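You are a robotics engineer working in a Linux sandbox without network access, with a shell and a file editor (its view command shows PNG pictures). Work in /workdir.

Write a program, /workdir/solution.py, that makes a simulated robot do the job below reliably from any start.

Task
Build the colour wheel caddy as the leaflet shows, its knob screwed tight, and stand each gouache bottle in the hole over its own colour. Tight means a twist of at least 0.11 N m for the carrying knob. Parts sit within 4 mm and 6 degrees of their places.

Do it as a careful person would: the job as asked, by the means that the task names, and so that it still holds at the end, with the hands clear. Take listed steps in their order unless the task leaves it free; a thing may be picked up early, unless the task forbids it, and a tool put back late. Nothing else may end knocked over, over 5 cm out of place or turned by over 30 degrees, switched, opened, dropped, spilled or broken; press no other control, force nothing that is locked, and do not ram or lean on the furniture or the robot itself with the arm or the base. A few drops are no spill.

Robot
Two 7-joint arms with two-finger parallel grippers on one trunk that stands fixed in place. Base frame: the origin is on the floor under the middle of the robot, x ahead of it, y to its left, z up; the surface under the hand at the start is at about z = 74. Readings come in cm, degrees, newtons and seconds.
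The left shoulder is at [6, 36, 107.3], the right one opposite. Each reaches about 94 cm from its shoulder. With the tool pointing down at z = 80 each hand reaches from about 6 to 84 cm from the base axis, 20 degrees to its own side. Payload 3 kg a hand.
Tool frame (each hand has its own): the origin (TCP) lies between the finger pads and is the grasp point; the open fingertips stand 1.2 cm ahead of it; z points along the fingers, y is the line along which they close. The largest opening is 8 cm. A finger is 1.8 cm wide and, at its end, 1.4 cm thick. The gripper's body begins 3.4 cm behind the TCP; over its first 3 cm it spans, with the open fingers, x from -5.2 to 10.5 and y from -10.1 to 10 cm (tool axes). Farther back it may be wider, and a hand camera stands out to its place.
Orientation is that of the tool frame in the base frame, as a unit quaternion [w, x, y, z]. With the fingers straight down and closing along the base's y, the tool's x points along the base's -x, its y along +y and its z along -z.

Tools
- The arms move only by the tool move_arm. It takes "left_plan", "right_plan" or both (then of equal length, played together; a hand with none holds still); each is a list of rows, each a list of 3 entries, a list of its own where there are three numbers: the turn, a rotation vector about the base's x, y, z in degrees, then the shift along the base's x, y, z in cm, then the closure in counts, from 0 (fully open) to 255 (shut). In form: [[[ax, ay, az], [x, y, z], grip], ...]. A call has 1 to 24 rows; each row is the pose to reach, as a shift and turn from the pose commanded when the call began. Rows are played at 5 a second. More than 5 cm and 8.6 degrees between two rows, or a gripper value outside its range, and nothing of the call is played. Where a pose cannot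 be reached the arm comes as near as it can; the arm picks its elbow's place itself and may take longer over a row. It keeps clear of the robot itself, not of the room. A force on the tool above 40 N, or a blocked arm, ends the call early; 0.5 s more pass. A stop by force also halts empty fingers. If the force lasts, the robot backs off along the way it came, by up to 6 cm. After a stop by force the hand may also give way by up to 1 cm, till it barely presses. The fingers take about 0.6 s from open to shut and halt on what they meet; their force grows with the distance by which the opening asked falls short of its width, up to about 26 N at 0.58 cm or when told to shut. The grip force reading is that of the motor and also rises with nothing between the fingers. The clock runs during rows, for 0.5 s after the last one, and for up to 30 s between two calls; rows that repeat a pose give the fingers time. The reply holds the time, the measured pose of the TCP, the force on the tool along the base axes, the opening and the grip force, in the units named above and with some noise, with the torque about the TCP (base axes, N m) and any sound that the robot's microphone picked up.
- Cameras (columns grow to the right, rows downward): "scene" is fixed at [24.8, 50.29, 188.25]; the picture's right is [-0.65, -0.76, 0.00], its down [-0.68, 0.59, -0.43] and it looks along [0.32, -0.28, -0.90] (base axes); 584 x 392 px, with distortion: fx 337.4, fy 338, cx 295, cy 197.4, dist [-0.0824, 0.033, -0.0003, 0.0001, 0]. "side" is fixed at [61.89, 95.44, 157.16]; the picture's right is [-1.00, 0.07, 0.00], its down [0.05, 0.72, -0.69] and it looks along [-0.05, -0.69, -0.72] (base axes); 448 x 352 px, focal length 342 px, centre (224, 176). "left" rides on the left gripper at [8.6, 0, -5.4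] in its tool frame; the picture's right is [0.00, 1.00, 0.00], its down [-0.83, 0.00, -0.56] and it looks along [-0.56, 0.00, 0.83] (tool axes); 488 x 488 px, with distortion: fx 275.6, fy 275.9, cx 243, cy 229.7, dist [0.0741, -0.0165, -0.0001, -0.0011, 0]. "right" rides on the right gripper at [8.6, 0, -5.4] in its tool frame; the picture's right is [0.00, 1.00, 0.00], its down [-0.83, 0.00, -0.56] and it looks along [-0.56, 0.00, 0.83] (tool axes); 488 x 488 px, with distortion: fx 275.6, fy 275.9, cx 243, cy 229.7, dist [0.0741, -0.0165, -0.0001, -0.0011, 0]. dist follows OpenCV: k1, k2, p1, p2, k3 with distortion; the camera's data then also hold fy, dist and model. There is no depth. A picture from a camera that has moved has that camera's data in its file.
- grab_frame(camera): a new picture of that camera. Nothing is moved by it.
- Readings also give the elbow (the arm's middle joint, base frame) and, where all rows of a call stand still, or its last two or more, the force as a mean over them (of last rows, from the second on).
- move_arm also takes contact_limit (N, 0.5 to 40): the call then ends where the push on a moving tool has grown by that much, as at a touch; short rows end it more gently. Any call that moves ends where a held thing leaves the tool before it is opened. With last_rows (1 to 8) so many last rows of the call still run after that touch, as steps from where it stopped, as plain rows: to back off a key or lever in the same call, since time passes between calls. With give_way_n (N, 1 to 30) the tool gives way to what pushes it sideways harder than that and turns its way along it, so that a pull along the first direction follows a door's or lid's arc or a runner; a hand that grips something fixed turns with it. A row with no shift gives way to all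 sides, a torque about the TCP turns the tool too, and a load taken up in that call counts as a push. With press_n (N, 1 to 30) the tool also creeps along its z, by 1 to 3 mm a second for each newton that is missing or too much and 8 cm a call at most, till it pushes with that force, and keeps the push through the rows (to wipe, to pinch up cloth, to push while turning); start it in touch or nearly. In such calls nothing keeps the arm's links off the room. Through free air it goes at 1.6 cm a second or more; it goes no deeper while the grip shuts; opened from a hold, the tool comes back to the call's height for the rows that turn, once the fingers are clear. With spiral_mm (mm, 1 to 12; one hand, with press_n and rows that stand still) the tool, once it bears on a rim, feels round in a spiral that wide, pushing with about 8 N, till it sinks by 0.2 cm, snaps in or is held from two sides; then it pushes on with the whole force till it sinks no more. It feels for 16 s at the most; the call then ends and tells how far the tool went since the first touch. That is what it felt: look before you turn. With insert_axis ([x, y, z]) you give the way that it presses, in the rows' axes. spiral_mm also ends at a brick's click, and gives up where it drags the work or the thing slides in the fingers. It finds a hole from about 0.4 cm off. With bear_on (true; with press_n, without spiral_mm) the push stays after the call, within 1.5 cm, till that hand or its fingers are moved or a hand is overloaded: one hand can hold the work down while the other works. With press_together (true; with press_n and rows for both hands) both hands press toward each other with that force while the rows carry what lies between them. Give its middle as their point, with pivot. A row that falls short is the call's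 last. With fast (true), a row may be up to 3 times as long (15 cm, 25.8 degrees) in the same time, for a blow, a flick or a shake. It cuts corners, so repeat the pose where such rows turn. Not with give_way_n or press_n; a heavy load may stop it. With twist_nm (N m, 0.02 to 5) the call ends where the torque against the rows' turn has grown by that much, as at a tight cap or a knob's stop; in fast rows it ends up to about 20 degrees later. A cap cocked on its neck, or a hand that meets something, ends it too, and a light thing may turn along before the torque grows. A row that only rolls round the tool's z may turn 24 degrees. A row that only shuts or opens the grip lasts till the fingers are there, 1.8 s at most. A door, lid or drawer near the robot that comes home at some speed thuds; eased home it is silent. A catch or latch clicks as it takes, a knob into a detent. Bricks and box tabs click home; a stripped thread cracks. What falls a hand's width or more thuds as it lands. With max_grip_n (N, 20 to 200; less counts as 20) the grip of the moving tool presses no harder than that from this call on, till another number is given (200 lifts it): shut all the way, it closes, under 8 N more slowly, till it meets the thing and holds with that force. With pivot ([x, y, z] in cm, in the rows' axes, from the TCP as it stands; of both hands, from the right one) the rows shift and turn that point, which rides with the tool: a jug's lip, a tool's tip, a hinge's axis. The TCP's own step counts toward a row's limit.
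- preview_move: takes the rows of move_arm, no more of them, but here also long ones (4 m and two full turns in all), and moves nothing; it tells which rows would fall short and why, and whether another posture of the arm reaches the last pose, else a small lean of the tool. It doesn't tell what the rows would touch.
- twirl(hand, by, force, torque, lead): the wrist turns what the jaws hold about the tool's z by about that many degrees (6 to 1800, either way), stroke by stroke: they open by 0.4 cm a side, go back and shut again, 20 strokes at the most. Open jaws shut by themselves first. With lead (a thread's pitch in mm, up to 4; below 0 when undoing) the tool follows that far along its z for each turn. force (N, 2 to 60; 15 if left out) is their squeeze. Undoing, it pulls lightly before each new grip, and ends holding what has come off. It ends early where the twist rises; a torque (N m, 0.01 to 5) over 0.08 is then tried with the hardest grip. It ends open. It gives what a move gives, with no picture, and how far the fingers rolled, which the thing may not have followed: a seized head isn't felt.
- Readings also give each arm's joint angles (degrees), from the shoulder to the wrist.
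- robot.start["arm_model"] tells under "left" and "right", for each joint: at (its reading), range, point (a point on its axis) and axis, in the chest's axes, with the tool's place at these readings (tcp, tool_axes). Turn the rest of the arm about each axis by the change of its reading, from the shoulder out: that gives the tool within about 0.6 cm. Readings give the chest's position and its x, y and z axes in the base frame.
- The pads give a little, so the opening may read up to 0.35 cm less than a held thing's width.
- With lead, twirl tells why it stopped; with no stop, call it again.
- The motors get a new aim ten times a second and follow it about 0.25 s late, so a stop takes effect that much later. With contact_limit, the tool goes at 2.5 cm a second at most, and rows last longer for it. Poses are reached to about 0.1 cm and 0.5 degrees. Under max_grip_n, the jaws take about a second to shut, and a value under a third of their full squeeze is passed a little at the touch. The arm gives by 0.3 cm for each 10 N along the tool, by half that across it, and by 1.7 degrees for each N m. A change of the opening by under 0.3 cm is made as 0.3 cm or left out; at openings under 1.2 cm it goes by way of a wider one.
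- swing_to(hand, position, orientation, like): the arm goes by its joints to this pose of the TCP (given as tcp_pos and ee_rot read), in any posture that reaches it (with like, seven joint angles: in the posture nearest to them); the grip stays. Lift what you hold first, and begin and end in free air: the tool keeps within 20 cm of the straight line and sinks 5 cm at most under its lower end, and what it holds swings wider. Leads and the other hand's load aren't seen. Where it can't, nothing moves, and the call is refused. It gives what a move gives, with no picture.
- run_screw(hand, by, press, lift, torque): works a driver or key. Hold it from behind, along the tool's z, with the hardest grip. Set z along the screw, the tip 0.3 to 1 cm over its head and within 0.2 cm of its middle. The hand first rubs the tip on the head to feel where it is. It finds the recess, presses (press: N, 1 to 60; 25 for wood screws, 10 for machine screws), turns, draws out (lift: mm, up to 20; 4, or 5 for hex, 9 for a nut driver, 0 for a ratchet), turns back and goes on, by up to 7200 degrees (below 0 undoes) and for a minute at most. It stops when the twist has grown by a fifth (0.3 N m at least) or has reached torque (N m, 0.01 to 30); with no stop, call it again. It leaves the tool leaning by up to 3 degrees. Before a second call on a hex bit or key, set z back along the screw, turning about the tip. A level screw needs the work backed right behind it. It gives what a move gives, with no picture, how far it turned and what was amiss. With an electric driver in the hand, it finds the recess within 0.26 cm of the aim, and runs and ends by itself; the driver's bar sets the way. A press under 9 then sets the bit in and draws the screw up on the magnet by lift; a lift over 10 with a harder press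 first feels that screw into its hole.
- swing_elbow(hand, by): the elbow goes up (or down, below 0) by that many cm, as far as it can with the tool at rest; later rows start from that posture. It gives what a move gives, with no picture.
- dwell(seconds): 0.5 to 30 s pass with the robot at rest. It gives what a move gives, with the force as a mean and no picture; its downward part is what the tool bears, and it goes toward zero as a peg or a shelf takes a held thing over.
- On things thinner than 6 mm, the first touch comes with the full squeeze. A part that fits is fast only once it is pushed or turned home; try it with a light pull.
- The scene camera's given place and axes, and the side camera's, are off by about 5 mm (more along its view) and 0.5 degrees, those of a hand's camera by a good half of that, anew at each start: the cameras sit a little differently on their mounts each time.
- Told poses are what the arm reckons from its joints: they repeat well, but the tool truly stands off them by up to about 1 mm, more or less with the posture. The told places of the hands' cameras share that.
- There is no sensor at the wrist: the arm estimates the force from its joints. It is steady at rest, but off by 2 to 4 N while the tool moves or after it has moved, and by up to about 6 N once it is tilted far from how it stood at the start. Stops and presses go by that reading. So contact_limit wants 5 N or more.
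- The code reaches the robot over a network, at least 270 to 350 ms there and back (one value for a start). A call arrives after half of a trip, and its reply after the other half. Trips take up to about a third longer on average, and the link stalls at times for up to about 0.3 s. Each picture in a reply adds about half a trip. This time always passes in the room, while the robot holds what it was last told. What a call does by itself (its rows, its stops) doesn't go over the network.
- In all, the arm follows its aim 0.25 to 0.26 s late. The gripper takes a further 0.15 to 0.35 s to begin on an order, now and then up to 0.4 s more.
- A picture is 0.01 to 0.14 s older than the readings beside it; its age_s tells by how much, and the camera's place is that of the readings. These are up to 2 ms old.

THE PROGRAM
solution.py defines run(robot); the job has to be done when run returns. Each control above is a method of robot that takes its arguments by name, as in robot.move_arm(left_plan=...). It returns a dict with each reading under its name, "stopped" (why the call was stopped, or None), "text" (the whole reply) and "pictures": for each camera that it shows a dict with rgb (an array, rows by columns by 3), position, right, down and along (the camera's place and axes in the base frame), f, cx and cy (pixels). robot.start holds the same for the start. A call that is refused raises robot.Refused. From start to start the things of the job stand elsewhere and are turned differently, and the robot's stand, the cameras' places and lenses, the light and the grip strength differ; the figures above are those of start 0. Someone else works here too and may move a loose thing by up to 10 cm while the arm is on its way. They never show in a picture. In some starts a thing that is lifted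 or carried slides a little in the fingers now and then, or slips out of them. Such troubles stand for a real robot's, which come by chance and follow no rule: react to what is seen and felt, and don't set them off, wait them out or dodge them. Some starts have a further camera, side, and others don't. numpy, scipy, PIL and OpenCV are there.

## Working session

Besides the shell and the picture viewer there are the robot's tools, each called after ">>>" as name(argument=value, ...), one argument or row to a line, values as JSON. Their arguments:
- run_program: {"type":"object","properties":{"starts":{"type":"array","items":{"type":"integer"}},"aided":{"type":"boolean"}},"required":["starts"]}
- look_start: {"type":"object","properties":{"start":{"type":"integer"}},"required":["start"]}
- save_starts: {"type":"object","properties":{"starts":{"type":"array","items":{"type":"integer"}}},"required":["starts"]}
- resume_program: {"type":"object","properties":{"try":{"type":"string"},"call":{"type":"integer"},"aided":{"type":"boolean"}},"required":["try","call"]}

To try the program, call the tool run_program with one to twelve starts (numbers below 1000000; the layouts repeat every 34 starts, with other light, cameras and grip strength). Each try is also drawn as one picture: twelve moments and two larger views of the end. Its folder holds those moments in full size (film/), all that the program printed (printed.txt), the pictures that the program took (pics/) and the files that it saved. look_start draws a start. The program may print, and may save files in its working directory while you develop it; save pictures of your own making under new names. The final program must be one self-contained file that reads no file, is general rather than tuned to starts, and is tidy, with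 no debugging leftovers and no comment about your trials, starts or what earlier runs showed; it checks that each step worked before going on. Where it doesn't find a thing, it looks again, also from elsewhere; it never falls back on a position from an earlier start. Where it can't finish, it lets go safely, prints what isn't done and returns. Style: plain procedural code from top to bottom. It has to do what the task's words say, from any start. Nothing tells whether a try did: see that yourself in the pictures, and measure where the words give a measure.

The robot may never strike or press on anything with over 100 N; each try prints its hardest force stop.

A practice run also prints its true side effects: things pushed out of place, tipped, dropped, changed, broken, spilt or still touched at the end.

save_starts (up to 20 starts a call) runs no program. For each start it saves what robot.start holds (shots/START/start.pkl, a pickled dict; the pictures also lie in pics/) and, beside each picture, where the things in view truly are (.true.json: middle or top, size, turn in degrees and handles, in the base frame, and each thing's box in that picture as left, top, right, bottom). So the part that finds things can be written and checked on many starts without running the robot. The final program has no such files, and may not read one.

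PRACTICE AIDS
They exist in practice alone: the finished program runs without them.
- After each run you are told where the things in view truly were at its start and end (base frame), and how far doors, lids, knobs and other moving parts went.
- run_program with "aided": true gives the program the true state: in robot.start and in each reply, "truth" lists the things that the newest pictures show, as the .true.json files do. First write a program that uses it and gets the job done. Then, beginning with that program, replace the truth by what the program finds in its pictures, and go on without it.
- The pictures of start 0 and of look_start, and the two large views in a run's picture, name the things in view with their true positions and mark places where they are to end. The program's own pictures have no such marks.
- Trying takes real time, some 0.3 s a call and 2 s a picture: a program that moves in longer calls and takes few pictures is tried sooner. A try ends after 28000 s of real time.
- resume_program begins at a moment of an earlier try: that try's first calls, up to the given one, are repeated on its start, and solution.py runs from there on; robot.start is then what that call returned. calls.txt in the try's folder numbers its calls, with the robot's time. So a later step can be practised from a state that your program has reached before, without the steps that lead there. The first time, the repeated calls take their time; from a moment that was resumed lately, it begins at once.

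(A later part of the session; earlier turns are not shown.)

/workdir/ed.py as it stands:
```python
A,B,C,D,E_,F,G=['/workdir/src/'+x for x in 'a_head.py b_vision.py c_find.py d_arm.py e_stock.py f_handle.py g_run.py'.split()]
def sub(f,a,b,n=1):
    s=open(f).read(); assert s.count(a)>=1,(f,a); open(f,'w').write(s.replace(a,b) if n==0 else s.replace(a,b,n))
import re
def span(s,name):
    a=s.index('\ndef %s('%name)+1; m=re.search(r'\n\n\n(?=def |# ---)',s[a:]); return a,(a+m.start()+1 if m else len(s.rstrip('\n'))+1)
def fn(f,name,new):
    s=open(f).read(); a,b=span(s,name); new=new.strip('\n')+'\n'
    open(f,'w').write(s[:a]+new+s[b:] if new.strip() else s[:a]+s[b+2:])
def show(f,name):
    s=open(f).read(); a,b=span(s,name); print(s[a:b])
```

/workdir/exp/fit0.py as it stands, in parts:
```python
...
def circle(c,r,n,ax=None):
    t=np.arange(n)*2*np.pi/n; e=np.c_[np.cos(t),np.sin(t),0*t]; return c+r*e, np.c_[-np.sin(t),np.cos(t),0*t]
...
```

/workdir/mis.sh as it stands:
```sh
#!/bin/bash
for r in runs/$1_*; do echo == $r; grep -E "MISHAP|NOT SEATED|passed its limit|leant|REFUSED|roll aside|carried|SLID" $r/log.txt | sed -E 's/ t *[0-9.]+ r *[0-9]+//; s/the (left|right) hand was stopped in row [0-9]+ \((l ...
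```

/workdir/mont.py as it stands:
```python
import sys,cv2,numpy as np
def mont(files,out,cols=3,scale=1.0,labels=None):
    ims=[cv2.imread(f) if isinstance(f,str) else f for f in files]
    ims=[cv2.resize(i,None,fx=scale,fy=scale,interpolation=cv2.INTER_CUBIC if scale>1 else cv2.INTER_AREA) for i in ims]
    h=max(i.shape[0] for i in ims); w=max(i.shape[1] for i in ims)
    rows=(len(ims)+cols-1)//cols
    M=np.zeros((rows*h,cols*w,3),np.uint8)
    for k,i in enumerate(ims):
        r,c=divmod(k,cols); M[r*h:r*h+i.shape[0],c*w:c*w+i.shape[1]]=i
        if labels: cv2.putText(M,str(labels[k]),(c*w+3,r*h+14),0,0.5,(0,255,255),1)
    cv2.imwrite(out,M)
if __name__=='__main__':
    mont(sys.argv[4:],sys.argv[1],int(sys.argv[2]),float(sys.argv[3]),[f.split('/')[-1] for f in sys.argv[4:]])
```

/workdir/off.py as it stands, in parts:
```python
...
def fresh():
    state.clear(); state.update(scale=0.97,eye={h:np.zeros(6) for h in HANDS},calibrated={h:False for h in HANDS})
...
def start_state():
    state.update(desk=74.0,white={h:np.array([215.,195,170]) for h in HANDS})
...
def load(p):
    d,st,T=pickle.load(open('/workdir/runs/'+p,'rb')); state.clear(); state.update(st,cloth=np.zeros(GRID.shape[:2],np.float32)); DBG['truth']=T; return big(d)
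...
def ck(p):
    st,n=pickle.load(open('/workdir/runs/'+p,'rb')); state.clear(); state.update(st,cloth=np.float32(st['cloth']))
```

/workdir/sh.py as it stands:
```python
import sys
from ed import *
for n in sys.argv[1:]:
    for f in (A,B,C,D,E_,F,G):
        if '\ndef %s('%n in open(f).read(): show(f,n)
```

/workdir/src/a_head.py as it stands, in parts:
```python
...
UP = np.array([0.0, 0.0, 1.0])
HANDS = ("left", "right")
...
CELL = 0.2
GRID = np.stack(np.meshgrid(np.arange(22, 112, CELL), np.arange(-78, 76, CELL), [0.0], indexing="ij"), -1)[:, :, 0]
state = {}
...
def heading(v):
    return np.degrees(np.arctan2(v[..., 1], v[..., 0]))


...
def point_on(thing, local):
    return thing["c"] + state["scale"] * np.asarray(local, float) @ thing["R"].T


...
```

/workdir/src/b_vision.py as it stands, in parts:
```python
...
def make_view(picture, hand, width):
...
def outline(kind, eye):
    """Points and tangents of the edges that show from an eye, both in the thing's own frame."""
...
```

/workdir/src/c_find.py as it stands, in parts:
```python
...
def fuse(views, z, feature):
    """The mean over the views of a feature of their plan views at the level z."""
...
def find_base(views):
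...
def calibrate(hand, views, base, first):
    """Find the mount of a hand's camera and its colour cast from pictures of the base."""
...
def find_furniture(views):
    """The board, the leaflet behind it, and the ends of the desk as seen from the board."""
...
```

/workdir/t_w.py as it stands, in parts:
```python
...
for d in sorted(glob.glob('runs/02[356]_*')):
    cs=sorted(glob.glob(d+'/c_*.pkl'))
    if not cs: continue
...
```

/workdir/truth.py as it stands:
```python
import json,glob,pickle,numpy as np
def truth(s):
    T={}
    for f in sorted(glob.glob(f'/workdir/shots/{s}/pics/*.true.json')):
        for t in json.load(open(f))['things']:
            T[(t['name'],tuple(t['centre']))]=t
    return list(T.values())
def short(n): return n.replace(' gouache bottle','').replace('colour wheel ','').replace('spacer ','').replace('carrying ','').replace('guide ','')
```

>>> run_program(
  starts=[24,25,27,29,30,31,32,102,111,113,121,128],
  aided=true,
)

```text
start 24: the program ran to its end; ended at 1441 s after 755 calls; force stops 0; side effects: none; picture: runs/028_start24/film.png
truly, at the start (base frame, cm): colour wheel base middle [68.6, 8.9, 80.1], turned -94.0 degrees; spacer pillar middle [52.9, 49.1, 77.4], turned 123.0 degrees; spacer pillar middle [63.2, 37.2, 78.0], turned -163.0 degrees; spacer pillar middle [64.4, 41.6, 78.0], turned -150.0 degrees; spacer pillar middle [48.9, 15.9, 77.4], turned -12.0 degrees; guide plate middle [81.4, 37.0, 76.3], turned -91.0 degrees; red gouache bottle middle [80.6, -15.9, 80.2], turned -4.0 degrees; orange gouache bottle middle [81.9, 2.1, 80.2], turned 51.0 degrees; yellow gouache bottle middle [91.2, -29.2, 76.3], turned -96.0 degrees; green gouache bottle middle [77.9, -29.7, 80.2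], turned -11.0 degrees; teal gouache bottle middle [77.8, -23.4, 80.2], turned -154.0 degrees; blue gouache bottle middle [69.0, -9.4, 80.2], turned 6.0 degrees; purple gouache bottle middle [85.1, -18.3, 80.2], turned -85.0 degrees; pink gouache bottle middle [64.1, -22.7, 80.2], turned -94.0 degrees; carrying knob middle [61.8, -16.0, 76.9], turned -58.0 degrees; caddy project board middle [70.5, 8.7, 75.5], turned -94.0 degrees
truly, at the end (base frame, cm): colour wheel base middle [68.7, 8.9, 80.1], turned -94.0 degrees; spacer pillar middle [66.4, 11.4, 79.4], turned -102.0 degrees; spacer pillar middle [71.2, 11.1, 79.4], turned 28.0 degrees; spacer pillar middle [70.9, 6.4, 79.4], turned 140.0 degrees; spacer pillar middle [66.1, 6.7, 79.4], turned -36.0 degrees; guide plate middle [68.7, 8.8, 82.5], turned 176.0 degrees; red gouache bottle middle [75.5, 8.4, 81.5], turned 157.0 degrees; orange gouache bottle middle [73.8, 13.3, 81.5], turned -44.0 degrees; yellow gouache bottle middle [69.2, 15.7, 81.5], turned -175.0 degrees; green gouache bottle middle [64.2, 14.0, 81.5], turned 134.0 degrees; teal gouache bottle middle [61.9, 9.4, 81.5], turned -169.0 degrees; blue gouache bottle middle [63.5, 4.4, 81.5], turned 136.0 degrees; purple gouache bottle middle [68.2, 2.1, 81.5], turned -42.0 degrees; pink gouache bottle middle [73.2, 3.7, 81.5], turned -117.0 degrees; carrying knob middle [68.7, 8.9, 86.9], turned 149.0 degrees
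The caddy is built and filled.
built 14 calls 755 real 1990

start 25: the program ran to its end; ended at 1338 s after 714 calls; force stops 0; side effects: none; picture: runs/028_start25/film.png
truly, at the start (base frame, cm): colour wheel base middle [65.2, -0.4, 78.6], turned -96.0 degrees; spacer pillar middle [47.4, 43.0, 76.1], turned 39.0 degrees; spacer pillar middle [52.1, 19.9, 76.1], turned -111.0 degrees; spacer pillar middle [46.9, 28.0, 76.1], turned 125.0 degrees; spacer pillar middle [50.4, 2.0, 76.1], turned -154.0 degrees; guide plate middle [74.0, 33.6, 75.0], turned 130.0 degrees; red gouache bottle middle [63.8, -23.9, 78.8], turned -81.0 degrees; orange gouache bottle middle [78.4, -11.5, 78.8], turned 173.0 degrees; yellow gouache bottle middle [61.1, -35.0, 78.8], turned 43.0 degrees; green gouache bottle middle [76.3, -27.1, 78.8], turned 141.0 degrees; teal gouache bottle middle [60.4, -18.4, 78.8], turned -96.0 degrees; blue gouache bottle middle [81.1, -1.0, 78.8], turned 85.0 degrees; purple gouache bottle middle [67.1, -31.7, 78.8], turned 102.0 degrees; pink gouache bottle middle [76.6, -42.5, 78.2], turned -149.0 degrees; carrying knob middle [43.9, -20.6, 74.9], turned -144.0 degrees; painted t-shirt middle [66.8, -54.7, 76.6], its own corners (two of the hem, then the upper outer ends) [[67.1, -46.8, 73.5], [67.2, -54.1, 73.5], [56.4, -58.6, 73.5], [75.0, -50.1, 73.5]], the middle of its top edge [63.6, -62.8, 73.9], 20% lying open
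truly, at the end (base frame, cm): colour wheel base middle [65.1, -0.4, 78.6], turned -96.0 degrees; spacer pillar middle [63.0, 2.2, 78.0], turned 168.0 degrees; spacer pillar middle [67.7, 1.7, 78.0], turned -62.0 degrees; spacer pillar middle [62.5, -2.4, 78.0], turned 38.0 degrees; spacer pillar middle [67.1, -2.9, 78.0], turned 165.0 degrees; guide plate middle [65.1, -0.3, 81.0], turned 84.0 degrees; red gouache bottle middle [71.7, -1.0, 80.0], turned -171.0 degrees; orange gouache bottle middle [70.2, 3.8, 80.0], turned -57.0 degrees; yellow gouache bottle middle [65.8, 6.2, 80.0], turned 98.0 degrees; green gouache bottle middle [60.9, 4.8, 80.0], turned -89.0 degrees; teal gouache bottle middle [58.5, 0.3, 80.0], turned -72.0 degrees; blue gouache bottle middle [60.0, -4.5, 80.0], turned 78.0 degrees; purple gouache bottle middle [64.4, -6.8, 80.0], turned 140.0 degrees; pink gouache bottle middle [69.2, -5.5, 80.0], turned -6.0 degrees; carrying knob middle [65.1, -0.4, 85.2], turned 5.0 degrees
The caddy is built and filled.
built 14 calls 714 real 1880

start 27: the program ran to its end; ended at 1724 s after 900 calls; force stops 0; side effects: none; picture: runs/028_start27/film.png
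truly, at the start (base frame, cm): colour wheel base middle [68.4, 12.8, 79.7], turned 15.0 degrees; spacer pillar middle [42.5, 51.8, 77.3], turned -113.0 degrees; spacer pillar middle [48.0, 29.7, 77.3], turned 44.0 degrees; spacer pillar middle [60.9, 29.2, 77.8], turned -20.0 degrees; spacer pillar middle [45.5, 8.7, 77.3], turned 71.0 degrees; guide plate middle [67.7, 43.5, 76.2], turned 175.0 degrees; red gouache bottle middle [84.4, -30.2, 79.3], turned -39.0 degrees; orange gouache bottle middle [67.9, -3.1, 79.9], turned 17.0 degrees; yellow gouache bottle middle [70.9, -34.6, 76.1], turned 0.0 degrees; green gouache bottle middle [92.4, -13.2, 76.1], turned 97.0 degrees; teal gouache bottle middle [78.1, -20.8, 79.9], turned -140.0 degrees; blue gouache bottle middle [72.2, -9.4, 79.9], turned 15.0 degrees; purple gouache bottle middle [78.7, -34.0, 76.8], turned -15.0 degrees; pink gouache bottle middle [69.8, -20.3, 79.9], turned -10.0 degrees; carrying knob middle [57.7, -15.1, 76.7], turned 175.0 degrees; caddy project board middle [67.3, 9.7, 75.5], turned -86.0 degrees
truly, at the end (base frame, cm): colour wheel base middle [68.7, 12.9, 79.7], turned 16.0 degrees; spacer pillar middle [65.9, 14.4, 79.1], turned 4.0 degrees; spacer pillar middle [71.5, 11.3, 79.1], turned 30.0 degrees; spacer pillar middle [70.3, 15.7, 79.1], turned 21.0 degrees; spacer pillar middle [67.2, 10.1, 79.1], turned 12.0 degrees; guide plate middle [68.7, 12.9, 82.0], turned 106.0 degrees; red gouache bottle middle [66.9, 19.1, 81.1], turned 0.0 degrees; orange gouache bottle middle [63.0, 15.9, 81.1], turned 3.0 degrees; yellow gouache bottle middle [62.6, 11.1, 81.1], turned -172.0 degrees; green gouache bottle middle [65.6, 7.2, 81.1], turned -136.0 degrees; teal gouache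 bottle middle [70.5, 6.8, 81.1], turned -124.0 degrees; blue gouache bottle middle [74.4, 9.8, 81.1], turned 16.0 degrees; purple gouache bottle middle [74.9, 14.7, 81.1], turned 173.0 degrees; pink gouache bottle middle [71.8, 18.4, 81.1], turned -114.0 degrees; carrying knob middle [68.7, 12.9, 86.1], turned -83.0 degrees
The caddy is built and filled.
built 14 calls 900 real 2366

start 29: the program ran to its end; ended at 67 s after 40 calls; force stops 0; side effects: none; picture: runs/028_start29/film.png
truly, at the start (base frame, cm): colour wheel base middle [66.9, 6.0, 79.8], turned -96.0 degrees; spacer pillar middle [53.2, 45.7, 77.2], turned 43.0 degrees; spacer pillar middle [46.3, 30.7, 77.2], turned 173.0 degrees; spacer pillar middle [49.9, 31.3, 77.2], turned -98.0 degrees; spacer pillar middle [60.0, 20.4, 77.8], turned 126.0 degrees; guide plate middle [73.1, 43.1, 76.1], turned -81.0 degrees; red gouache bottle middle [61.0, -32.6, 80.0], turned 73.0 degrees; orange gouache bottle middle [75.5, -13.9, 80.0], turned -170.0 degrees; yellow gouache bottle middle [63.3, -38.6, 76.0], turned -16.0 degrees; green gouache bottle middle [75.0, -33.5, 80.0], turned -180.0 degrees; teal gouache bottle middle [62.1, -12.5, 80.0], turned -96.0 degrees; blue gouache bottle middle [80.3, -0.7, 80.0], turned -62.0 degrees; purple gouache bottle middle [80.3, -21.1, 80.0], turned -136.0 degrees; pink gouache bottle middle [63.6, -19.7, 80.0], turned 36.0 degrees; carrying knob middle [48.9, -18.8, 76.5], turned 173.0 degrees; caddy project board middle [68.9, 5.8, 75.3], turned -96.0 degrees
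truly, at the end (base frame, cm): colour wheel base middle [66.9, 6.0, 79.8], turned -96.0 degrees; spacer pillar middle [53.2, 45.7, 77.2], turned 43.0 degrees; spacer pillar middle [46.3, 30.7, 77.2], turned 173.0 degrees; spacer pillar middle [49.9, 31.3, 77.2], turned -98.0 degrees; spacer pillar middle [60.0, 20.4, 77.8], turned 126.0 degrees; guide plate middle [73.1, 43.1, 76.1], turned -81.0 degrees; red gouache bottle middle [61.0, -32.6, 80.0], turned 73.0 degrees; orange gouache bottle middle [75.5, -13.9, 80.0], turned -170.0 degrees; yellow gouache bottle middle [63.3, -38.6, 76.0], turned -16.0 degrees; green gouache bottle middle [75.0, -33.5, 80.0], turned -180.0 degrees; teal gouache bottle middle [62.1, -12.5, 80.0], turned -96.0 degrees; blue gouache bottle middle [80.3, -0.7, 80.0], turned -62.0 degrees; purple gouache bottle middle [80.3, -21.1, 80.0], turned -136.0 degrees; pink gouache bottle middle [63.6, -19.7, 80.0], turned 36.0 degrees; carrying knob middle [48.9, -18.8, 76.5], turned 173.0 degrees; caddy project board middle [68.9, 5.8, 75.3], turned -96.0 degrees
Mishap: no clear way for the right hand
Mishap: no clear way for the right hand
Not done: pillar 1, pillar 2, pillar 3, pillar 4, plate, knob, green, yellow, orange, red, pink, purple, blue, teal, the knob's tightening
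built 0 calls 40 real 72

start 30: the program ran to its end; ended at 1443 s after 796 calls; force stops 0; side effects: none; picture: runs/028_start30/film.png
truly, at the start (base frame, cm): colour wheel base middle [67.7, 8.6, 79.3], turned -92.0 degrees; spacer pillar middle [50.2, 41.9, 76.7], turned 45.0 degrees; spacer pillar middle [58.1, 29.9, 77.3], turned -23.0 degrees; spacer pillar middle [54.3, 33.8, 77.3], turned -57.0 degrees; spacer pillar middle [50.0, 15.8, 76.7], turned -17.0 degrees; guide plate middle [71.4, 40.9, 75.6], turned 93.0 degrees; red gouache bottle middle [70.1, -15.4, 79.5], turned 51.0 degrees; orange gouache bottle middle [83.3, -0.8, 79.5], turned 95.0 degrees; yellow gouache bottle middle [77.8, -38.5, 76.0], turned -2.0 degrees; green gouache bottle middle [81.4, -18.0, 79.5], turned 100.0 degrees; teal gouache bottle middle [75.5, -21.0, 79.5], turned 162.0 degrees; blue gouache bottle middle [69.5, -7.3, 79.5], turned 73.0 degrees; purple gouache bottle middle [63.6, -28.1, 79.5], turned -107.0 degrees; pink gouache bottle middle [92.4, -23.4, 75.5], turned 96.0 degrees; carrying knob middle [52.7, -13.8, 75.9], turned 179.0 degrees; caddy project board middle [69.7, 8.5, 74.8], turned -92.0 degrees
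truly, at the end (base frame, cm): colour wheel base middle [67.7, 8.6, 79.3], turned -92.0 degrees; spacer pillar middle [70.2, 10.9, 78.7], turned 104.0 degrees; spacer pillar middle [65.2, 6.3, 78.7], turned -125.0 degrees; spacer pillar middle [65.4, 11.0, 78.7], turned -54.0 degrees; spacer pillar middle [70.0, 6.1, 78.7], turned -34.0 degrees; guide plate middle [67.7, 8.5, 81.8], turned 88.0 degrees; red gouache bottle middle [74.5, 8.3, 80.8], turned -40.0 degrees; orange gouache bottle middle [72.7, 13.2, 80.8], turned -7.0 degrees; yellow gouache bottle middle [68.0, 15.3, 80.8], turned -159.0 degrees; green gouache bottle middle [63.2, 13.5, 80.8], turned 157.0 degrees; teal gouache bottle middle [61.0, 8.8, 80.8], turned 155.0 degrees; blue gouache bottle middle [62.8, 3.9, 80.8], turned 115.0 degrees; purple gouache bottle middle [67.5, 1.8, 80.8], turned 11.0 degrees; pink gouache bottle middle [72.4, 3.6, 80.8], turned -178.0 degrees; carrying knob middle [67.7, 8.6, 86.1], turned 92.0 degrees
The caddy is built and filled.
built 14 calls 796 real 2175

start 31: the program ran to its end; ended at 1901 s after 798 calls; force stops 1, the hardest at 40 N; side effects: none; picture: runs/028_start31/film.png
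truly, at the start (base frame, cm): colour wheel base middle [67.3, 3.7, 80.3], turned -95.0 degrees; spacer pillar middle [56.2, 38.7, 78.3], turned -169.0 degrees; spacer pillar middle [47.2, 24.4, 77.7], turned 44.0 degrees; spacer pillar middle [52.1, 29.5, 75.7], turned -93.0 degrees; spacer pillar middle [52.4, 20.9, 77.7], turned -45.0 degrees; guide plate middle [75.3, 39.4, 76.6], turned -90.0 degrees; red gouache bottle middle [71.6, -29.4, 80.4], turned -89.0 degrees; orange gouache bottle middle [81.3, -11.8, 80.4], turned -110.0 degrees; yellow gouache bottle middle [80.8, -36.1, 80.4], turned 9.0 degrees; green gouache bottle middle [80.6, -28.7, 80.4], turned -126.0 degrees; teal gouache bottle middle [67.7, -20.4, 80.4], turned -47.0 degrees; blue gouache bottle middle [82.8, -5.2, 80.4], turned -103.0 degrees; purple gouache bottle middle [62.3, -33.4, 80.4], turned 3.0 degrees; pink gouache bottle middle [58.2, -40.5, 76.6], turned 170.0 degrees; carrying knob middle [39.8, -11.1, 76.6], turned 122.0 degrees; caddy project board middle [69.2, 3.6, 75.9], turned -95.0 degrees
truly, at the end (base frame, cm): colour wheel base middle [67.4, 3.1, 80.3], turned -97.0 degrees; spacer pillar middle [65.3, 5.7, 79.7], turned 151.0 degrees; spacer pillar middle [69.4, 0.5, 79.7], turned 91.0 degrees; spacer pillar middle [70.0, 5.1, 79.7], turned 61.0 degrees; spacer pillar middle [68.0, 1.0, 78.4], turned -25.0 degrees; guide plate middle [75.3, 39.4, 76.6], turned -90.0 degrees; red gouache bottle middle [71.6, -29.5, 80.4], turned -90.0 degrees; orange gouache bottle middle [81.4, -11.9, 80.4], turned -110.0 degrees; yellow gouache bottle middle [80.8, -36.2, 80.4], turned 9.0 degrees; green gouache bottle middle [80.6, -28.8, 80.4], turned -127.0 degrees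; teal gouache bottle middle [67.7, -20.5, 80.4], turned -47.0 degrees; blue gouache bottle middle [43.9, 4.1, 79.9], turned 122.0 degrees; purple gouache bottle middle [62.4, -33.4, 80.4], turned 3.0 degrees; pink gouache bottle middle [58.2, -40.5, 76.6], turned 170.0 degrees; carrying knob middle [39.8, -11.1, 76.6], turned 122.0 degrees
Not done: pillar 3, plate, knob, green, yellow, orange, red, pink, purple, blue, teal, the knob's tightening
built 3 calls 798 real 2395

start 32: the program ran to its end; ended at 1341 s after 715 calls; force stops 0; side effects: none; picture: runs/028_start32/film.png
truly, at the start (base frame, cm): colour wheel base middle [67.5, 1.2, 79.1], turned -85.0 degrees; spacer pillar middle [55.7, 40.4, 76.6], turned 49.0 degrees; spacer pillar middle [58.4, 34.2, 77.2], turned -5.0 degrees; spacer pillar middle [58.2, 20.1, 77.2], turned 39.0 degrees; spacer pillar middle [48.0, 7.1, 76.6], turned 135.0 degrees; guide plate middle [73.3, 26.2, 75.5], turned -94.0 degrees; red gouache bottle middle [73.1, -26.6, 79.3], turned -26.0 degrees; orange gouache bottle middle [78.2, -11.9, 79.3], turned -44.0 degrees; yellow gouache bottle middle [69.7, -33.3, 79.3], turned -174.0 degrees; green gouache bottle middle [79.2, -28.7, 79.3], turned 6.0 degrees; teal gouache bottle middle [87.0, -28.9, 79.3], turned 29.0 degrees; blue gouache bottle middle [83.3, -5.2, 79.3], turned -14.0 degrees; purple gouache bottle middle [88.0, -23.1, 79.3], turned -19.0 degrees; pink gouache bottle middle [71.7, -45.1, 75.4], turned 5.0 degrees; carrying knob middle [63.1, -31.8, 76.0], turned 72.0 degrees; caddy project board middle [69.4, 1.4, 74.8], turned -85.0 degrees
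truly, at the end (base frame, cm): colour wheel base middle [67.7, 1.1, 79.1], turned -82.0 degrees; spacer pillar middle [65.1, 3.1, 78.5], turned 45.0 degrees; spacer pillar middle [69.7, 3.8, 78.5], turned 38.0 degrees; spacer pillar middle [70.3, -0.9, 78.5], turned -28.0 degrees; spacer pillar middle [65.6, -1.5, 78.5], turned 58.0 degrees; guide plate middle [67.6, 1.1, 81.5], turned -82.0 degrees; red gouache bottle middle [74.2, 2.0, 80.6], turned 57.0 degrees; orange gouache bottle middle [71.7, 6.3, 80.6], turned -2.0 degrees; yellow gouache bottle middle [66.8, 7.7, 80.6], turned -31.0 degrees; green gouache bottle middle [62.4, 5.1, 80.6], turned -1.0 degrees; teal gouache bottle middle [61.1, 0.2, 80.6], turned 66.0 degrees; blue gouache bottle middle [63.6, -4.1, 80.6], turned 3.0 degrees; purple gouache bottle middle [68.5, -5.4, 80.6], turned 5.0 degrees; pink gouache bottle middle [73.0, -2.8, 80.6], turned -42.0 degrees; carrying knob middle [67.7, 1.1, 85.7], turned 61.0 degrees
The caddy is built and filled.
built 14 calls 715 real 1880

start 102: the program ran to its end; ended at 1567 s after 854 calls; force stops 0; side effects: none; picture: runs/028_start102/film.png
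truly, at the start (base frame, cm): colour wheel base middle [62.1, 22.0, 79.4], turned 18.0 degrees; spacer pillar middle [35.8, 54.8, 76.8], turned 166.0 degrees; spacer pillar middle [41.1, 44.3, 76.8], turned -67.0 degrees; spacer pillar middle [32.6, 33.7, 76.8], turned 30.0 degrees; spacer pillar middle [44.1, 26.7, 74.8], turned 98.0 degrees; guide plate middle [66.3, 54.3, 75.7], turned -150.0 degrees; red gouache bottle middle [81.2, -5.6, 79.6], turned 145.0 degrees; orange gouache bottle middle [62.2, 5.6, 79.6], turned 154.0 degrees; yellow gouache bottle middle [65.2, -10.9, 79.6], turned 89.0 degrees; green gouache bottle middle [85.8, -18.5, 79.6], turned -27.0 degrees; teal gouache bottle middle [68.0, -28.0, 75.6], turned -175.0 degrees; blue gouache bottle middle [70.9, -0.8, 79.6], turned 101.0 degrees; purple gouache bottle middle [79.4, -11.8, 79.6], turned -36.0 degrees; pink gouache bottle middle [79.8, -26.3, 76.1], turned 15.0 degrees; carrying knob middle [59.3, -13.4, 76.2], turned 175.0 degrees; painted t-shirt middle [76.1, -34.2, 76.9], its own corners (two of the hem, then the upper outer ends) [[74.7, -26.1, 74.2], [76.3, -33.3, 74.1], [66.9, -40.1, 74.1], [83.1, -27.7, 74.1]], the middle of its top edge [74.7, -42.8, 74.5], 21% lying open
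truly, at the end (base frame, cm): colour wheel base middle [62.1, 21.8, 79.4], turned 22.0 degrees; spacer pillar middle [59.0, 23.1, 78.8], turned -82.0 degrees; spacer pillar middle [60.8, 18.7, 78.8], turned -170.0 degrees; spacer pillar middle [63.4, 24.9, 78.8], turned 57.0 degrees; spacer pillar middle [65.2, 20.5, 78.8], turned 39.0 degrees; guide plate middle [62.1, 21.7, 81.9], turned -158.0 degrees; red gouache bottle middle [59.6, 28.1, 80.9], turned 52.0 degrees; orange gouache bottle middle [55.8, 24.4, 80.9], turned 172.0 degrees; yellow gouache bottle middle [55.8, 19.2, 80.9], turned 80.0 degrees; green gouache bottle middle [59.4, 15.5, 80.9], turned 41.0 degrees; teal gouache bottle middle [64.7, 15.5, 80.9], turned 76.0 degrees; blue gouache bottle middle [68.4, 19.1, 80.9], turned 107.0 degrees; purple gouache bottle middle [68.3, 24.3, 80.9], turned -144.0 degrees; pink gouache bottle middle [64.7, 28.0, 80.9], turned 148.0 degrees; carrying knob middle [62.1, 21.8, 86.2], turned 56.0 degrees
The caddy is built and filled.
built 14 calls 854 real 2400

start 111: the program ran to its end; ended at 2070 s after 1055 calls; force stops 0; side effects: none; picture: runs/028_start111/film.png
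truly, at the start (base frame, cm): colour wheel base middle [68.5, 6.3, 79.8], turned -117.0 degrees; spacer pillar middle [58.2, 46.8, 77.3], turned -1.0 degrees; spacer pillar middle [68.7, 46.2, 75.3], turned 174.0 degrees; spacer pillar middle [65.3, 31.0, 77.9], turned -120.0 degrees; spacer pillar middle [48.0, -4.3, 77.3], turned 64.0 degrees; guide plate middle [76.3, 29.3, 76.2], turned -97.0 degrees; red gouache bottle middle [62.7, -30.8, 80.0], turned 104.0 degrees; orange gouache bottle middle [85.4, -3.9, 80.0], turned 29.0 degrees; yellow gouache bottle middle [69.7, -30.1, 80.0], turned -30.0 degrees; green gouache bottle middle [89.8, -32.6, 76.1], turned -96.0 degrees; teal gouache bottle middle [63.4, -13.1, 80.0], turned -97.0 degrees; blue gouache bottle middle [81.8, -18.8, 80.0], turned -24.0 degrees; purple gouache bottle middle [64.1, -22.8, 80.0], turned 78.0 degrees; pink gouache bottle middle [71.2, -20.3, 80.0], turned 36.0 degrees; carrying knob middle [57.6, -15.4, 76.7], turned -83.0 degrees; caddy project board middle [70.4, 4.4, 75.5], turned -97.0 degrees
truly, at the end (base frame, cm): colour wheel base middle [68.6, 6.3, 79.8], turned -117.0 degrees; spacer pillar middle [69.6, 3.2, 79.2], turned -63.0 degrees; spacer pillar middle [71.8, 7.3, 79.2], turned 65.0 degrees; spacer pillar middle [65.5, 5.3, 79.2], turned -108.0 degrees; spacer pillar middle [67.7, 9.4, 79.2], turned 101.0 degrees; guide plate middle [68.7, 6.3, 82.2], turned -118.0 degrees; red gouache bottle middle [74.5, 3.3, 81.2], turned -163.0 degrees; orange gouache bottle middle [74.9, 8.3, 81.2], turned -111.0 degrees; yellow gouache bottle middle [71.7, 12.1, 81.2], turned 52.0 degrees; green gouache bottle middle [66.7, 12.5, 81.2], turned -31.0 degrees;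 teal gouache bottle middle [62.8, 9.3, 81.2], turned -139.0 degrees; blue gouache bottle middle [62.4, 4.3, 81.2], turned -7.0 degrees; purple gouache bottle middle [65.6, 0.5, 81.2], turned 79.0 degrees; pink gouache bottle middle [70.6, 0.0, 81.2], turned 124.0 degrees; carrying knob middle [68.6, 6.3, 86.3], turned -35.0 degrees
The caddy is built and filled.
built 14 calls 1055 real 2868

start 113: the program ran to its end; ended at 1708 s after 981 calls; force stops 0; side effects: none; picture: runs/028_start113/film.png
truly, at the start (base frame, cm): colour wheel base middle [64.3, 1.8, 79.4], turned -180.0 degrees; spacer pillar middle [40.5, 38.0, 76.8], turned 36.0 degrees; spacer pillar middle [47.3, 17.2, 76.8], turned 137.0 degrees; spacer pillar middle [55.9, 40.9, 74.8], turned 10.0 degrees; spacer pillar middle [44.7, 1.7, 76.8], turned 4.0 degrees; guide plate middle [70.3, 32.1, 75.7], turned 176.0 degrees; red gouache bottle middle [71.7, -47.4, 76.3], turned -9.0 degrees; orange gouache bottle middle [78.3, 9.1, 79.6], turned 69.0 degrees; yellow gouache bottle middle [63.5, -28.4, 79.6], turned -86.0 degrees; green gouache bottle middle [76.9, -40.6, 79.6], turned -95.0 degrees; teal gouache bottle middle [71.7, -35.7, 79.6], turned -127.0 degrees; blue gouache bottle middle [76.8, -22.3, 79.6], turned 124.0 degrees; purple gouache bottle middle [85.6, -32.6, 79.6], turned -149.0 degrees; pink gouache bottle middle [76.0, -27.7, 79.6], turned -8.0 degrees; carrying knob middle [47.9, -21.4, 75.6], turned 93.0 degrees; painted t-shirt middle [75.7, -55.1, 76.9], its own corners (two of the hem, then the upper outer ends) [[74.9, -47.2, 74.2], [75.8, -54.5, 74.1], [66.4, -60.6, 74.1], [83.1, -48.9, 74.1]], the middle of its top edge [74.2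, -63.5, 74.5], 20% lying open
truly, at the end (base frame, cm): colour wheel base middle [64.4, 1.9, 79.4], turned -176.0 degrees; spacer pillar middle [66.7, 4.4, 78.8], turned 64.0 degrees; spacer pillar middle [67.0, -0.4, 78.8], turned 106.0 degrees; spacer pillar middle [62.2, -0.7, 78.8], turned -26.0 degrees; spacer pillar middle [61.9, 4.1, 78.8], turned 37.0 degrees; guide plate middle [64.5, 1.8, 81.9], turned -176.0 degrees; red gouache bottle middle [71.7, -47.4, 76.3], turned -9.0 degrees; orange gouache bottle middle [69.6, -2.7, 80.9], turned -2.0 degrees; yellow gouache bottle middle [71.2, 2.3, 80.9], turned 35.0 degrees; green gouache bottle middle [68.9, 7.0, 80.9], turned -31.0 degrees; teal gouache bottle middle [64.0, 8.7, 80.9], turned 12.0 degrees; blue gouache bottle middle [59.3, 6.3, 80.9], turned -113.0 degrees; purple gouache bottle middle [57.6, 1.4, 80.9], turned -101.0 degrees; pink gouache bottle middle [64.9, -5.0, 80.9], turned 11.0 degrees; carrying knob middle [64.4, 1.9, 86.2], turned -162.0 degrees
Not done: pink
built 13 calls 981 real 2238

start 121: the program ran to its end; ended at 1747 s after 903 calls; force stops 0; side effects: none; picture: runs/028_start121/film.png
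truly, at the start (base frame, cm): colour wheel base middle [65.8, 22.5, 78.6], turned 92.0 degrees; spacer pillar middle [44.4, 45.1, 76.0], turned 55.0 degrees; spacer pillar middle [51.4, 33.8, 76.6], turned -26.0 degrees; spacer pillar middle [49.5, 42.6, 76.6], turned 119.0 degrees; spacer pillar middle [60.9, 1.0, 76.6], turned -24.0 degrees; guide plate middle [68.2, 51.6, 74.9], turned 20.0 degrees; red gouache bottle middle [92.5, -19.6, 74.8], turned 93.0 degrees; orange gouache bottle middle [80.8, 15.2, 78.8], turned -42.0 degrees; yellow gouache bottle middle [91.7, -10.9, 74.8], turned 92.0 degrees; green gouache bottle middle [79.8, -31.8, 75.3], turned -85.0 degrees; teal gouache bottle middle [69.0, -7.4, 78.8], turned 113.0 degrees; blue gouache bottle middle [79.5, 2.7, 78.8], turned 5.0 degrees; purple gouache bottle middle [78.6, -6.9, 78.8], turned -89.0 degrees; pink gouache bottle middle [65.3, -20.5, 78.8], turned -23.0 degrees; carrying knob middle [44.0, -7.5, 74.8], turned -16.0 degrees; painted t-shirt middle [75.5, -38.7, 76.2], its own corners (two of the hem, then the upper outer ends) [[74.5, -30.7, 73.3], [75.7, -37.9, 73.3], [65.7, -44.0, 73.3], [82.8, -32.8, 73.3]], the middle of its top edge [73.5, -47.1, 73.7], 21% lying open
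truly, at the end (base frame, cm): colour wheel base middle [66.0, 22.6, 78.6], turned 92.0 degrees; spacer pillar middle [63.7, 20.1, 78.0], turned -133.0 degrees; spacer pillar middle [68.5, 20.2, 78.0], turned -50.0 degrees; spacer pillar middle [68.3, 25.0, 78.0], turned 141.0 degrees; spacer pillar middle [63.6, 24.9, 78.0], turned -17.0 degrees; guide plate middle [66.0, 22.5, 81.0], turned 2.0 degrees; red gouache bottle middle [59.3, 22.4, 80.1], turned 11.0 degrees; orange gouache bottle middle [61.4, 17.6, 80.1], turned 64.0 degrees; yellow gouache bottle middle [66.2, 15.8, 80.1], turned 161.0 degrees; green gouache bottle middle [71.0, 17.9, 80.1], turned 49.0 degrees; teal gouache bottle middle [72.8, 22.8, 80.1], turned -169.0 degrees; blue gouache bottle middle [70.6, 27.6, 80.1], turned -103.0 degrees; purple gouache bottle middle [65.8, 29.4, 80.1], turned -127.0 degrees; pink gouache bottle middle [61.1, 27.1, 80.1], turned -6.0 degrees; carrying knob middle [66.0, 22.6, 85.4], turned -77.0 degrees
The caddy is built and filled.
built 14 calls 903 real 2577

start 128: the program ran to its end; ended at 1639 s after 832 calls; force stops 0; side effects: none; picture: runs/028_start128/film.png
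truly, at the start (base frame, cm): colour wheel base middle [65.1, 16.3, 79.7], turned 90.0 degrees; spacer pillar middle [53.3, 45.2, 77.8], turned 85.0 degrees; spacer pillar middle [56.6, 40.9, 77.8], turned -89.0 degrees; spacer pillar middle [48.8, 38.1, 77.3], turned 92.0 degrees; spacer pillar middle [42.1, 12.1, 77.3], turned 14.0 degrees; guide plate middle [73.4, 43.3, 76.2], turned -141.0 degrees; red gouache bottle middle [92.3, -22.6, 76.1], turned 91.0 degrees; orange gouache bottle middle [79.7, 27.3, 79.9], turned 177.0 degrees; yellow gouache bottle middle [65.6, -22.0, 79.9], turned 26.0 degrees; green gouache bottle middle [90.4, -8.4, 76.1], turned -89.0 degrees; teal gouache bottle middle [68.5, -9.7, 79.9], turned -160.0 degrees; blue gouache bottle middle [80.6, 9.5, 79.9], turned 62.0 degrees; purple gouache bottle middle [73.7, -9.2, 79.9], turned 65.0 degrees; pink gouache bottle middle [75.6, -22.8, 79.9], turned 33.0 degrees; carrying knob middle [53.0, -11.0, 76.5], turned -121.0 degrees; painted t-shirt middle [75.7, -39.7, 77.8], its own corners (two of the hem, then the upper outer ends) [[75.1, -31.8, 74.8], [76.1, -39.0, 74.8], [66.0, -44.8, 74.7], [83.3, -34.0, 74.7]], the middle of its top edge [73.7, -48.1, 75.1], 20% lying open
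truly, at the end (base frame, cm): colour wheel base middle [65.5, 16.4, 79.7], turned 88.0 degrees; spacer pillar middle [63.3, 18.7, 79.1], turned 78.0 degrees; spacer pillar middle [67.8, 18.5, 79.1], turned -80.0 degrees; spacer pillar middle [67.7, 14.1, 79.1], turned 146.0 degrees; spacer pillar middle [63.2, 14.1, 79.1], turned -23.0 degrees; guide plate middle [65.5, 16.3, 82.0], turned 179.0 degrees; red gouache bottle middle [59.1, 16.5, 81.1], turned 51.0 degrees; orange gouache bottle middle [60.8, 11.9, 81.1], turned -138.0 degrees; yellow gouache bottle middle [65.3, 9.9, 81.1], turned -156.0 degrees; green gouache bottle middle [69.9, 11.7, 81.1], turned 98.0 degrees; teal gouache bottle middle [71.9, 16.2, 81.1], turned 128.0 degrees; blue gouache bottle middle [70.2, 20.8, 81.1], turned -74.0 degrees; purple gouache bottle middle [65.7, 22.7, 81.1], turned -177.0 degrees; pink gouache bottle middle [61.1, 20.9, 81.1], turned 152.0 degrees; carrying knob middle [65.5, 16.3, 86.1], turned -53.0 degrees
The caddy is built and filled.
built 14 calls 832 real 2178
```

```bash
cd /workdir && ./mis.sh 028 120 | grep -v "SLID"; tail -12 runs/028_start29/log.txt | cut -c1-220; python3 sh.py find_furniture leaflet_distance
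```

```text
== runs/028_start102
  89 MISHAP no clear way for the left hand
== runs/028_start111
 112 MISHAP a pillar nearby may have moved
 161 MISHAP a pillar nearby may have moved
 381 MISHAP the pillar does not go in
 812 MISHAP the right arm's swing was stopped (stopped (right hand): the held thing left the tool
== runs/028_start113
== runs/028_start121
 692 REFUSED [  17.   59.    0.   64.  -15.   29. -154.] [44. 43.  0. 80. 20. 80. 37.] [16.0, 58.8, 1.9, 63.8, -17.1, 29
== runs/028_start128
 805 REFUSED [  20.   35.   -0.   89.   -6.   27. -171.] [ 8. 41.  0. 67. 17. 97. 35.] [18.7, 34.7, 1.3, 88.8, -6.8, 26.
== runs/028_start24
 444 REFUSED [ 25.  44.  -0.  70. -56.  72. -73.] [23. 54.  0. 54. 55. 70. 82.] [26.1, 44.3, -1.1, 70.1, -54.9, 71.3, -7
 445 REFUSED [ 25.  44.  -0.  70. -56.  72. -73.] [24. 49.  0. 62. -0. 71.  5.] [26.1, 44.3, -1.1, 70.1, -54.9, 71.3, -7
 448 REFUSED [24. 49.  0. 62. -0. 71.  5.] [23. 54.  0. 54. 55. 70. 82.] [23.6, 49.7, 1.2, 61.1, -1.3, 71.3, 5.1]
== runs/028_start25
 226 MISHAP the held thing left the tool
 444 MISHAP the held thing left the tool
== runs/028_start27
== runs/028_start29
== runs/028_start30
 443 REFUSED [  26.   49.    0.   64.   -9.   38. -163.] [12. 37.  0. 76. 30. 78. 65.] [25.0, 49.4, 1.6, 63.5, -10.7, 38
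 444 REFUSED [  26.   49.    0.   64.   -9.   38. -163.] [ 19.  43.   0.  70.  10.  58. -49.] [25.0, 49.4, 1.6, 63.5, -1
== runs/028_start31
 238 MISHAP the caddy is not where it was
 266 NOT SEATED pillar 2
 266 NOT SEATED pillar 4
 266 NOT SEATED pillar 3
 266 NOT SEATED pillar 1
 278 move_arm {'contact_limit': 9} l [75.83, -0.2, 79.69] F [0.3, 0.8, 1.4] w 3.54 STOP stopped in row 7 (left hand): th
 279 MISHAP the fingers met something by the pillar (stopped in row 7 (left hand): the force on the tool passed its limi
 304 MISHAP the fingers met something by the pillar (stopped in row 7 (right hand): the force on the tool changed by as 
 392 PLAN roll aside pillar None [75.36  1.1  78.24] {'cost': (-3.8877238541276995), 'hand': 'left', 'P': ([74.62,  0.8 
 474 PLAN roll aside pillar None [72.1   2.16 78.33] {'cost': (1.431911502880265), 'hand': 'left', 'P': ([71.73,  2.03, 
== runs/028_start32
 469 MISHAP the held thing left the tool
  33 t  57.1 r  55 swing_to {'hand': 'right'} r [55.97, -0.41, 98.75] F [-0.3, 1.7, -0.5] w 8.01  
  34 t  57.1 r  56 look right
  34 t  57.1 r  56 travel right [66.9   6.27 94.6 ] level 13.5 detour 0 room 2.8 q [ 35.  42.   0.  75.   0.  63. -55.]
  35 t  60.2 r  58 swing_to {'hand': 'right'} r [66.87, 6.27, 94.58] F [-0.4, -0.6, 0.9] w 8.01  
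  36 t  60.2 r  59 look right
  36 t  60.2 r  59 travel right [73.23 -5.02 98.74] level 13.5 detour 0 room 2.8 q [  19.   44.    0.   67.   25.   76. -109.]
  37 t  63.0 r  60 swing_to {'hand': 'right'} r [73.23, -5.06, 98.76] F [-0.3, 1.2, 0.5] w 8.01  
  38 t  63.0 r  62 look right
  38 t  63.0 r  62 travel right [66.62  5.78 94.6 ] level 13.5 detour 0 room 2.8 q [  35.   41.    0.   77.    0.   62. -175.]
  39 t  66.0 r  64 swing_to {'hand': 'right'} r [66.6, 5.83, 94.66] F [0.4, 0.3, 0.0] w 8.01  
  40 t  66.0 r  65 look right
  40 t  66.0 r  65 calibrated right [66.91  5.91 77.21] score 0.94 [ 0.4   0.21 -0.58 -0.32 -0.35 -0.1 ] 0.9949096936467963 TRUE[colour e[ 0.01 -0.09  0.  ] tilt 0.0/0]
def find_furniture(views):
    """The board, the leaflet behind it, and the ends of the desk as seen from the board."""
    z = state["desk"] + BOARD_THICK
    field = fuse(views, z - BOARD_THICK / 2, edges)
    wide = blur(field, 0.3)
    points, tangents = outline("board", 100 * UP)
    _, place, yaw = peaks(lambda R: edge_response(wide, state["scale"] * points @ R.T, tangents @ R.T),
                          np.arange(-16, 16.1, 0.8), 1, 1)[0]
    board = fit(make("board", place + z * UP, turn([0, 0, yaw])), views, [1, 1, 0], [0, 0, 1], (6, 4, 3))
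    state["board"] = board
    R, behind = board["R"], (GRID - board["c"]) @ board["R"][:, 0] > state["scale"] * BOARD_HALF[0] + 0.8
    foot, ends = line([0, -LEAFLET_HALF, 0], [0, LEAFLET_HALF, 0], 100), patch(-0.2, 0.3, -27, 27)
    ends, face = ends[np.abs(ends[:, 1]) > LEAFLET_HALF + 0.5], patch(0, 6, -LEAFLET_HALF, LEAFLET_HALF)
    response = (edge_response(wide, foot[0] @ R.T, foot[1] @ R.T) - 0.5 * respond(np.abs(wide), ends @ R.T, 1 / len(ends))
                + respond(np.abs(wide), face @ R.T, 1 / len(face)) - respond(np.abs(wide), -face @ R.T, 0.3 / len(face)))
    _, place, _ = peaks(lambda R: response, [0], 1, 1, np.where(behind, state["desk"], np.inf))[0]
    leaflet = make("leaflet", place, R @ turn([0, LEAFLET_LEAN, 0]))
    state["leaflet"] = fit(leaflet, views, [1, 2, 0], [0, 3, 1], (12, 8, 4, 2))
    across = np.float32((-field * np.exp(-2j * np.radians(heading(R[:, 0])))).real)
    offsets, ends = np.arange(BOARD_HALF[1] + 8, 75, 0.25), []
    for side in (-1, 1):
        lines = board["c"] + np.arange(-35, 15)[:, None, None] * R[:, 0] + side * offsets[:, None] * R[:, 1]
        strength = np.percentile(on_grid(cv2.dilate(across, np.ones((3, 3))), lines), 45, axis=0)
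        ends.append(side * offsets[np.argmax(np.r_[strength[:-1], 1] > 0.4)])
    state["desk ends"] = ends

def leaflet_distance(points):
    leaflet = state["leaflet"]
    half = np.array([10, LEAFLET_HALF, LEAFLET_TALL / 2 + 3])
    return box_distance(points, leaflet["c"] + leaflet["R"] @ [10, 0, LEAFLET_TALL / 2 - 3], leaflet["R"], half)
```

```bash
cd /workdir && python3 sh.py make_view camera; ls runs/028_start29/pics | tail -3; cat runs/028_start29/pics/$(ls runs/028_start29/pics | tail -2 | head -1)
```

```text
def make_view(picture, hand, width):
    axes = np.array([picture["right"], picture["down"], picture["along"]], float)
    R = Rotation.from_matrix(axes.T @ CAMERA_AXES).as_matrix()
    image = cv2.GaussianBlur(picture["rgb"].astype(np.float32), (0, 0), 0.7)
    return dict(hand=hand, width=width, R=R, P=np.array(picture["position"]) - R @ CAMERA_AT, image=image,
                f=np.array([picture["f"], picture.get("fy", picture["f"])]),
                centre=np.array([picture["cx"], picture["cy"]]), dist=np.array(picture.get("dist", np.zeros(5))))

def camera(view, eye=None):
    """The camera's place and axes, with the correction of its mount."""
    eye = state["eye"][view["hand"]] if eye is None else eye
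    return view["P"] + view["R"] @ (CAMERA_AT + eye[:3]), CAMERA_AXES @ (view["R"] @ turn(eye[3:])).T

048_right.png
050_right.json
050_right.png
{"position": [74.02, 10.14, 100.13], "right": [0.501, -0.8655, 0.0058], "down": [-0.7189, -0.4124, 0.5596], "along": [-0.4819, -0.2845, -0.8288], "f": 275.6, "cx": 243.0, "cy": 229.7, "fy": 275.9, "dist": [0.0741, -0.0165, -0.0001, -0.0011, 0], "model": "radial", "age_s": 0.015}
```

```bash
cd /workdir && cat >> off.py <<'E'
import json,os,re
def views_of(run,a,b):
    looks=[]; w={'left':8,'right':8}
    for l in open(f'/workdir/runs/{run}/log.txt'):
        for m in re.finditer(r' ([lr]) \[[^]]*\] F \[[^]]*\] w ([0-9.]+)',l): w[{'l':'left','r':'right'}[m.group(1)]]=float(m.group(2))
        if ' look ' in l: looks.append((int(l[:5]),l.split()[-1],w[l.split()[-1]]))
    pics=sorted(glob.glob(f'/workdir/runs/{run}/pics/*.png'),key=lambda f:int(os.path.basename(f).split('_')[0]))[-len(looks):]
    return [make_view(dict(json.load(open(p[:-3]+'json')),rgb=cv2.imread(p)[:,:,::-1]),h,w) for (n,h,w),p in zip(looks,pics) if a<=n<=b]
def plan_img(V,z):
    return np.clip(fuse(V,z,lambda i,v:i),0,255).astype(np.uint8)[:,:,::-1].copy()
E
cat > t.py <<'E'
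from off import *
fresh(); start_state(); V=views_of('028_start29',0,40); print(len(V))
b=find_base(V[:8])
for h in HANDS: b=calibrate(h,[v for v in V if v['hand']==h],b,h=='left')
state['desk']=b['c'][2]-2.2*state['scale']-.6
find_furniture(V[:8]); print(state['board']['c'],heading(state['board']['R'][:,0]),state['board']['score'],state['leaflet']['c'],state['leaflet']['score'],state['desk ends'])
im=plan_img(V[:8],state['desk']+.3)
for p in point_on(state['board'],outline('board',100*UP)[0]): cv2.circle(im,tuple(((p-GRID[0,0])/CELL).astype(int)[1::-1].tolist()),1,(255,0,255),-1)
cv2.imwrite('v/m.png',im[::-1,::-1])
E
python3 t.py; cat > t2.py <<'E'
from off import *
for d in sorted(glob.glob('runs/02[5-8]_*')):
    cs=sorted(glob.glob(d+'/c_*.pkl'))
    if not cs: continue
    ck(cs[0][5:]); B=state['board']; print(d[5:].replace('_start',':'),'%.2f'%B['score'],((state['base']['c']-B['c'])@B['R'])[:2].round(),((state['leaflet']['c']-B['c'])@B['R'])[:2].round(),'%.2f'%state['leaflet']['score'],np.round(state['desk ends']),end=' | ')
E
python3 t2.py | tr -s ' '
```

```text
18
[71.13 27.91 75.03] -5.505656038361379 0.5154532803947229 [89.29 -0.15 74.43] 0.5821500969565422 [np.float64(-74.75), np.float64(74.75)]
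025:1 0.48 [-2. 4.] [20. -8.] 0.66 [-65. 61.] | 025:10 0.58 [5. 2.] [20. 3.] 0.52 [-65. 61.] | 025:19 0.60 [-1. 8.] [20. 0.] 0.53 [-65. 75.] | 025:2 0.58 [-1. -7.] [19. 4.] 0.64 [-65. 61.] | 025:20 0.61 [-2. -0.] [19. -3.] 0.47 [-65. 75.] | 025:26 0.62 [-4. 3.] [20. 0.] 0.52 [-65. 62.] | 025:28 0.51 [-2. 0.] [20. -0.] 0.54 [-65. 61.] | 025:3 0.66 [-2. 0.] [20. 0.] 0.59 [-65. 61.] | 025:33 0.60 [6. 7.] [20. 0.] 0.61 [-65. 61.] | 025:4 0.65 [-2. 0.] [20. 5.] 0.63 [-65. 61.] | 025:8 0.61 [-0. -2.] [21. -1.] 0.57 [-65. 61.] | 025:9 0.65 [-2. 2.] [21. -1.] 0.49 [-65. 61.] | 026:10 0.58 [5. 2.] [20. 3.] 0.56 [-65. 61.] | 026:12 0.55 [5. 2.] [19. -3.] 0.56 [-66. 61.] | 026:19 0.61 [-1. 8.] [20. 0.] 0.51 [-65. 75.] | 026:20 0.63 [-2. 0.] [19. -4.] 0.57 [-65. 75.] | 026:28 0.52 [-2. -0.] [20. -0.] 0.54 [-65. 61.] | 026:33 0.60 [6. 7.] [20. -0.] 0.58 [-65. 61.] | 026:5 0.63 [-2. 0.] [20. 2.] 0.54 [-65. 61.] | 026:6 0.49 [-2. -3.] [20. 4.] 0.60 [-65. 61.] | 026:8 0.61 [-0. -2.] [21. -1.] 0.60 [-65. 61.] | 026:9 0.64 [-2. 2.] [21. -1.] 0.53 [-65. 61.] | 027:13 0.65 [-2. 2.] [21. 1.] 0.68 [-65. 61.] | 027:14 0.63 [-2. 0.] [20. 0.] 0.59 [-65. 61.] | 027:15 0.51 [-3. -4.] [21. 0.] 0.60 [-65. 61.] | 027:17 0.72 [-2. 0.] [20. 0.] 0.56 [-65. 61.] | 027:18 0.52 [4. 7.] [19. 4.] 0.55 [-65. 61.] | 027:21 0.62 [-2. 2.] [20. 0.] 0.53 [-65. 62.] | 027:22 0.59 [-2. 0.] [20. 4.] 0.65 [-65. 61.] | 027:23 0.54 [-2. -4.] [19. 3.] 0.59 [-65. 62.] | 027:42 0.62 [-0. -2.] [21. -0.] 0.62 [-65. 61.] | 027:44 0.59 [6. 2.] [20. 3.] 0.62 [-65. 61.] | 027:62 0.63 [-2. 0.] [20. 0.] 0.58 [-65. 61.] | 027:67 0.53 [6. 7.] [20. 2.] 0.42 [-65. 62.] | 028:102 0.69 [-2. 3.] [21. 1.] 0.67 [-65. 75.] | 028:111 0.63 [-2. 2.] [21. -1.] 0.49 [-65. 62.] | 028:113 0.68 [-2. 4.] [20. 2.] 0.64 [-65. 61.] | 028:121 0.59 [-1.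 8.] [20. 0.] 0.59 [-65. 75.] | 028:128 0.62 [-4. 2.] [20. -0.] 0.55 [-65. 61.] | 028:24 0.59 [-2. 0.] [21. 2.] 0.53 [-65. 61.] | 028:25 0.59 [-2. 0.] [20. -3.] 0.61 [-65. 61.] | 028:27 0.59 [2. 3.] [20. 6.] 0.59 [-65. 61.] | 028:30 0.58 [-2. 0.] [20. -2.] 0.53 [-65. 61.] | 028:31 0.62 [-2. 0.] [19. -0.] 0.57 [-65. 61.] | 028:32 0.70 [-2. 0.] [19. 6.] 0.56 [-65. 61.] | 
```

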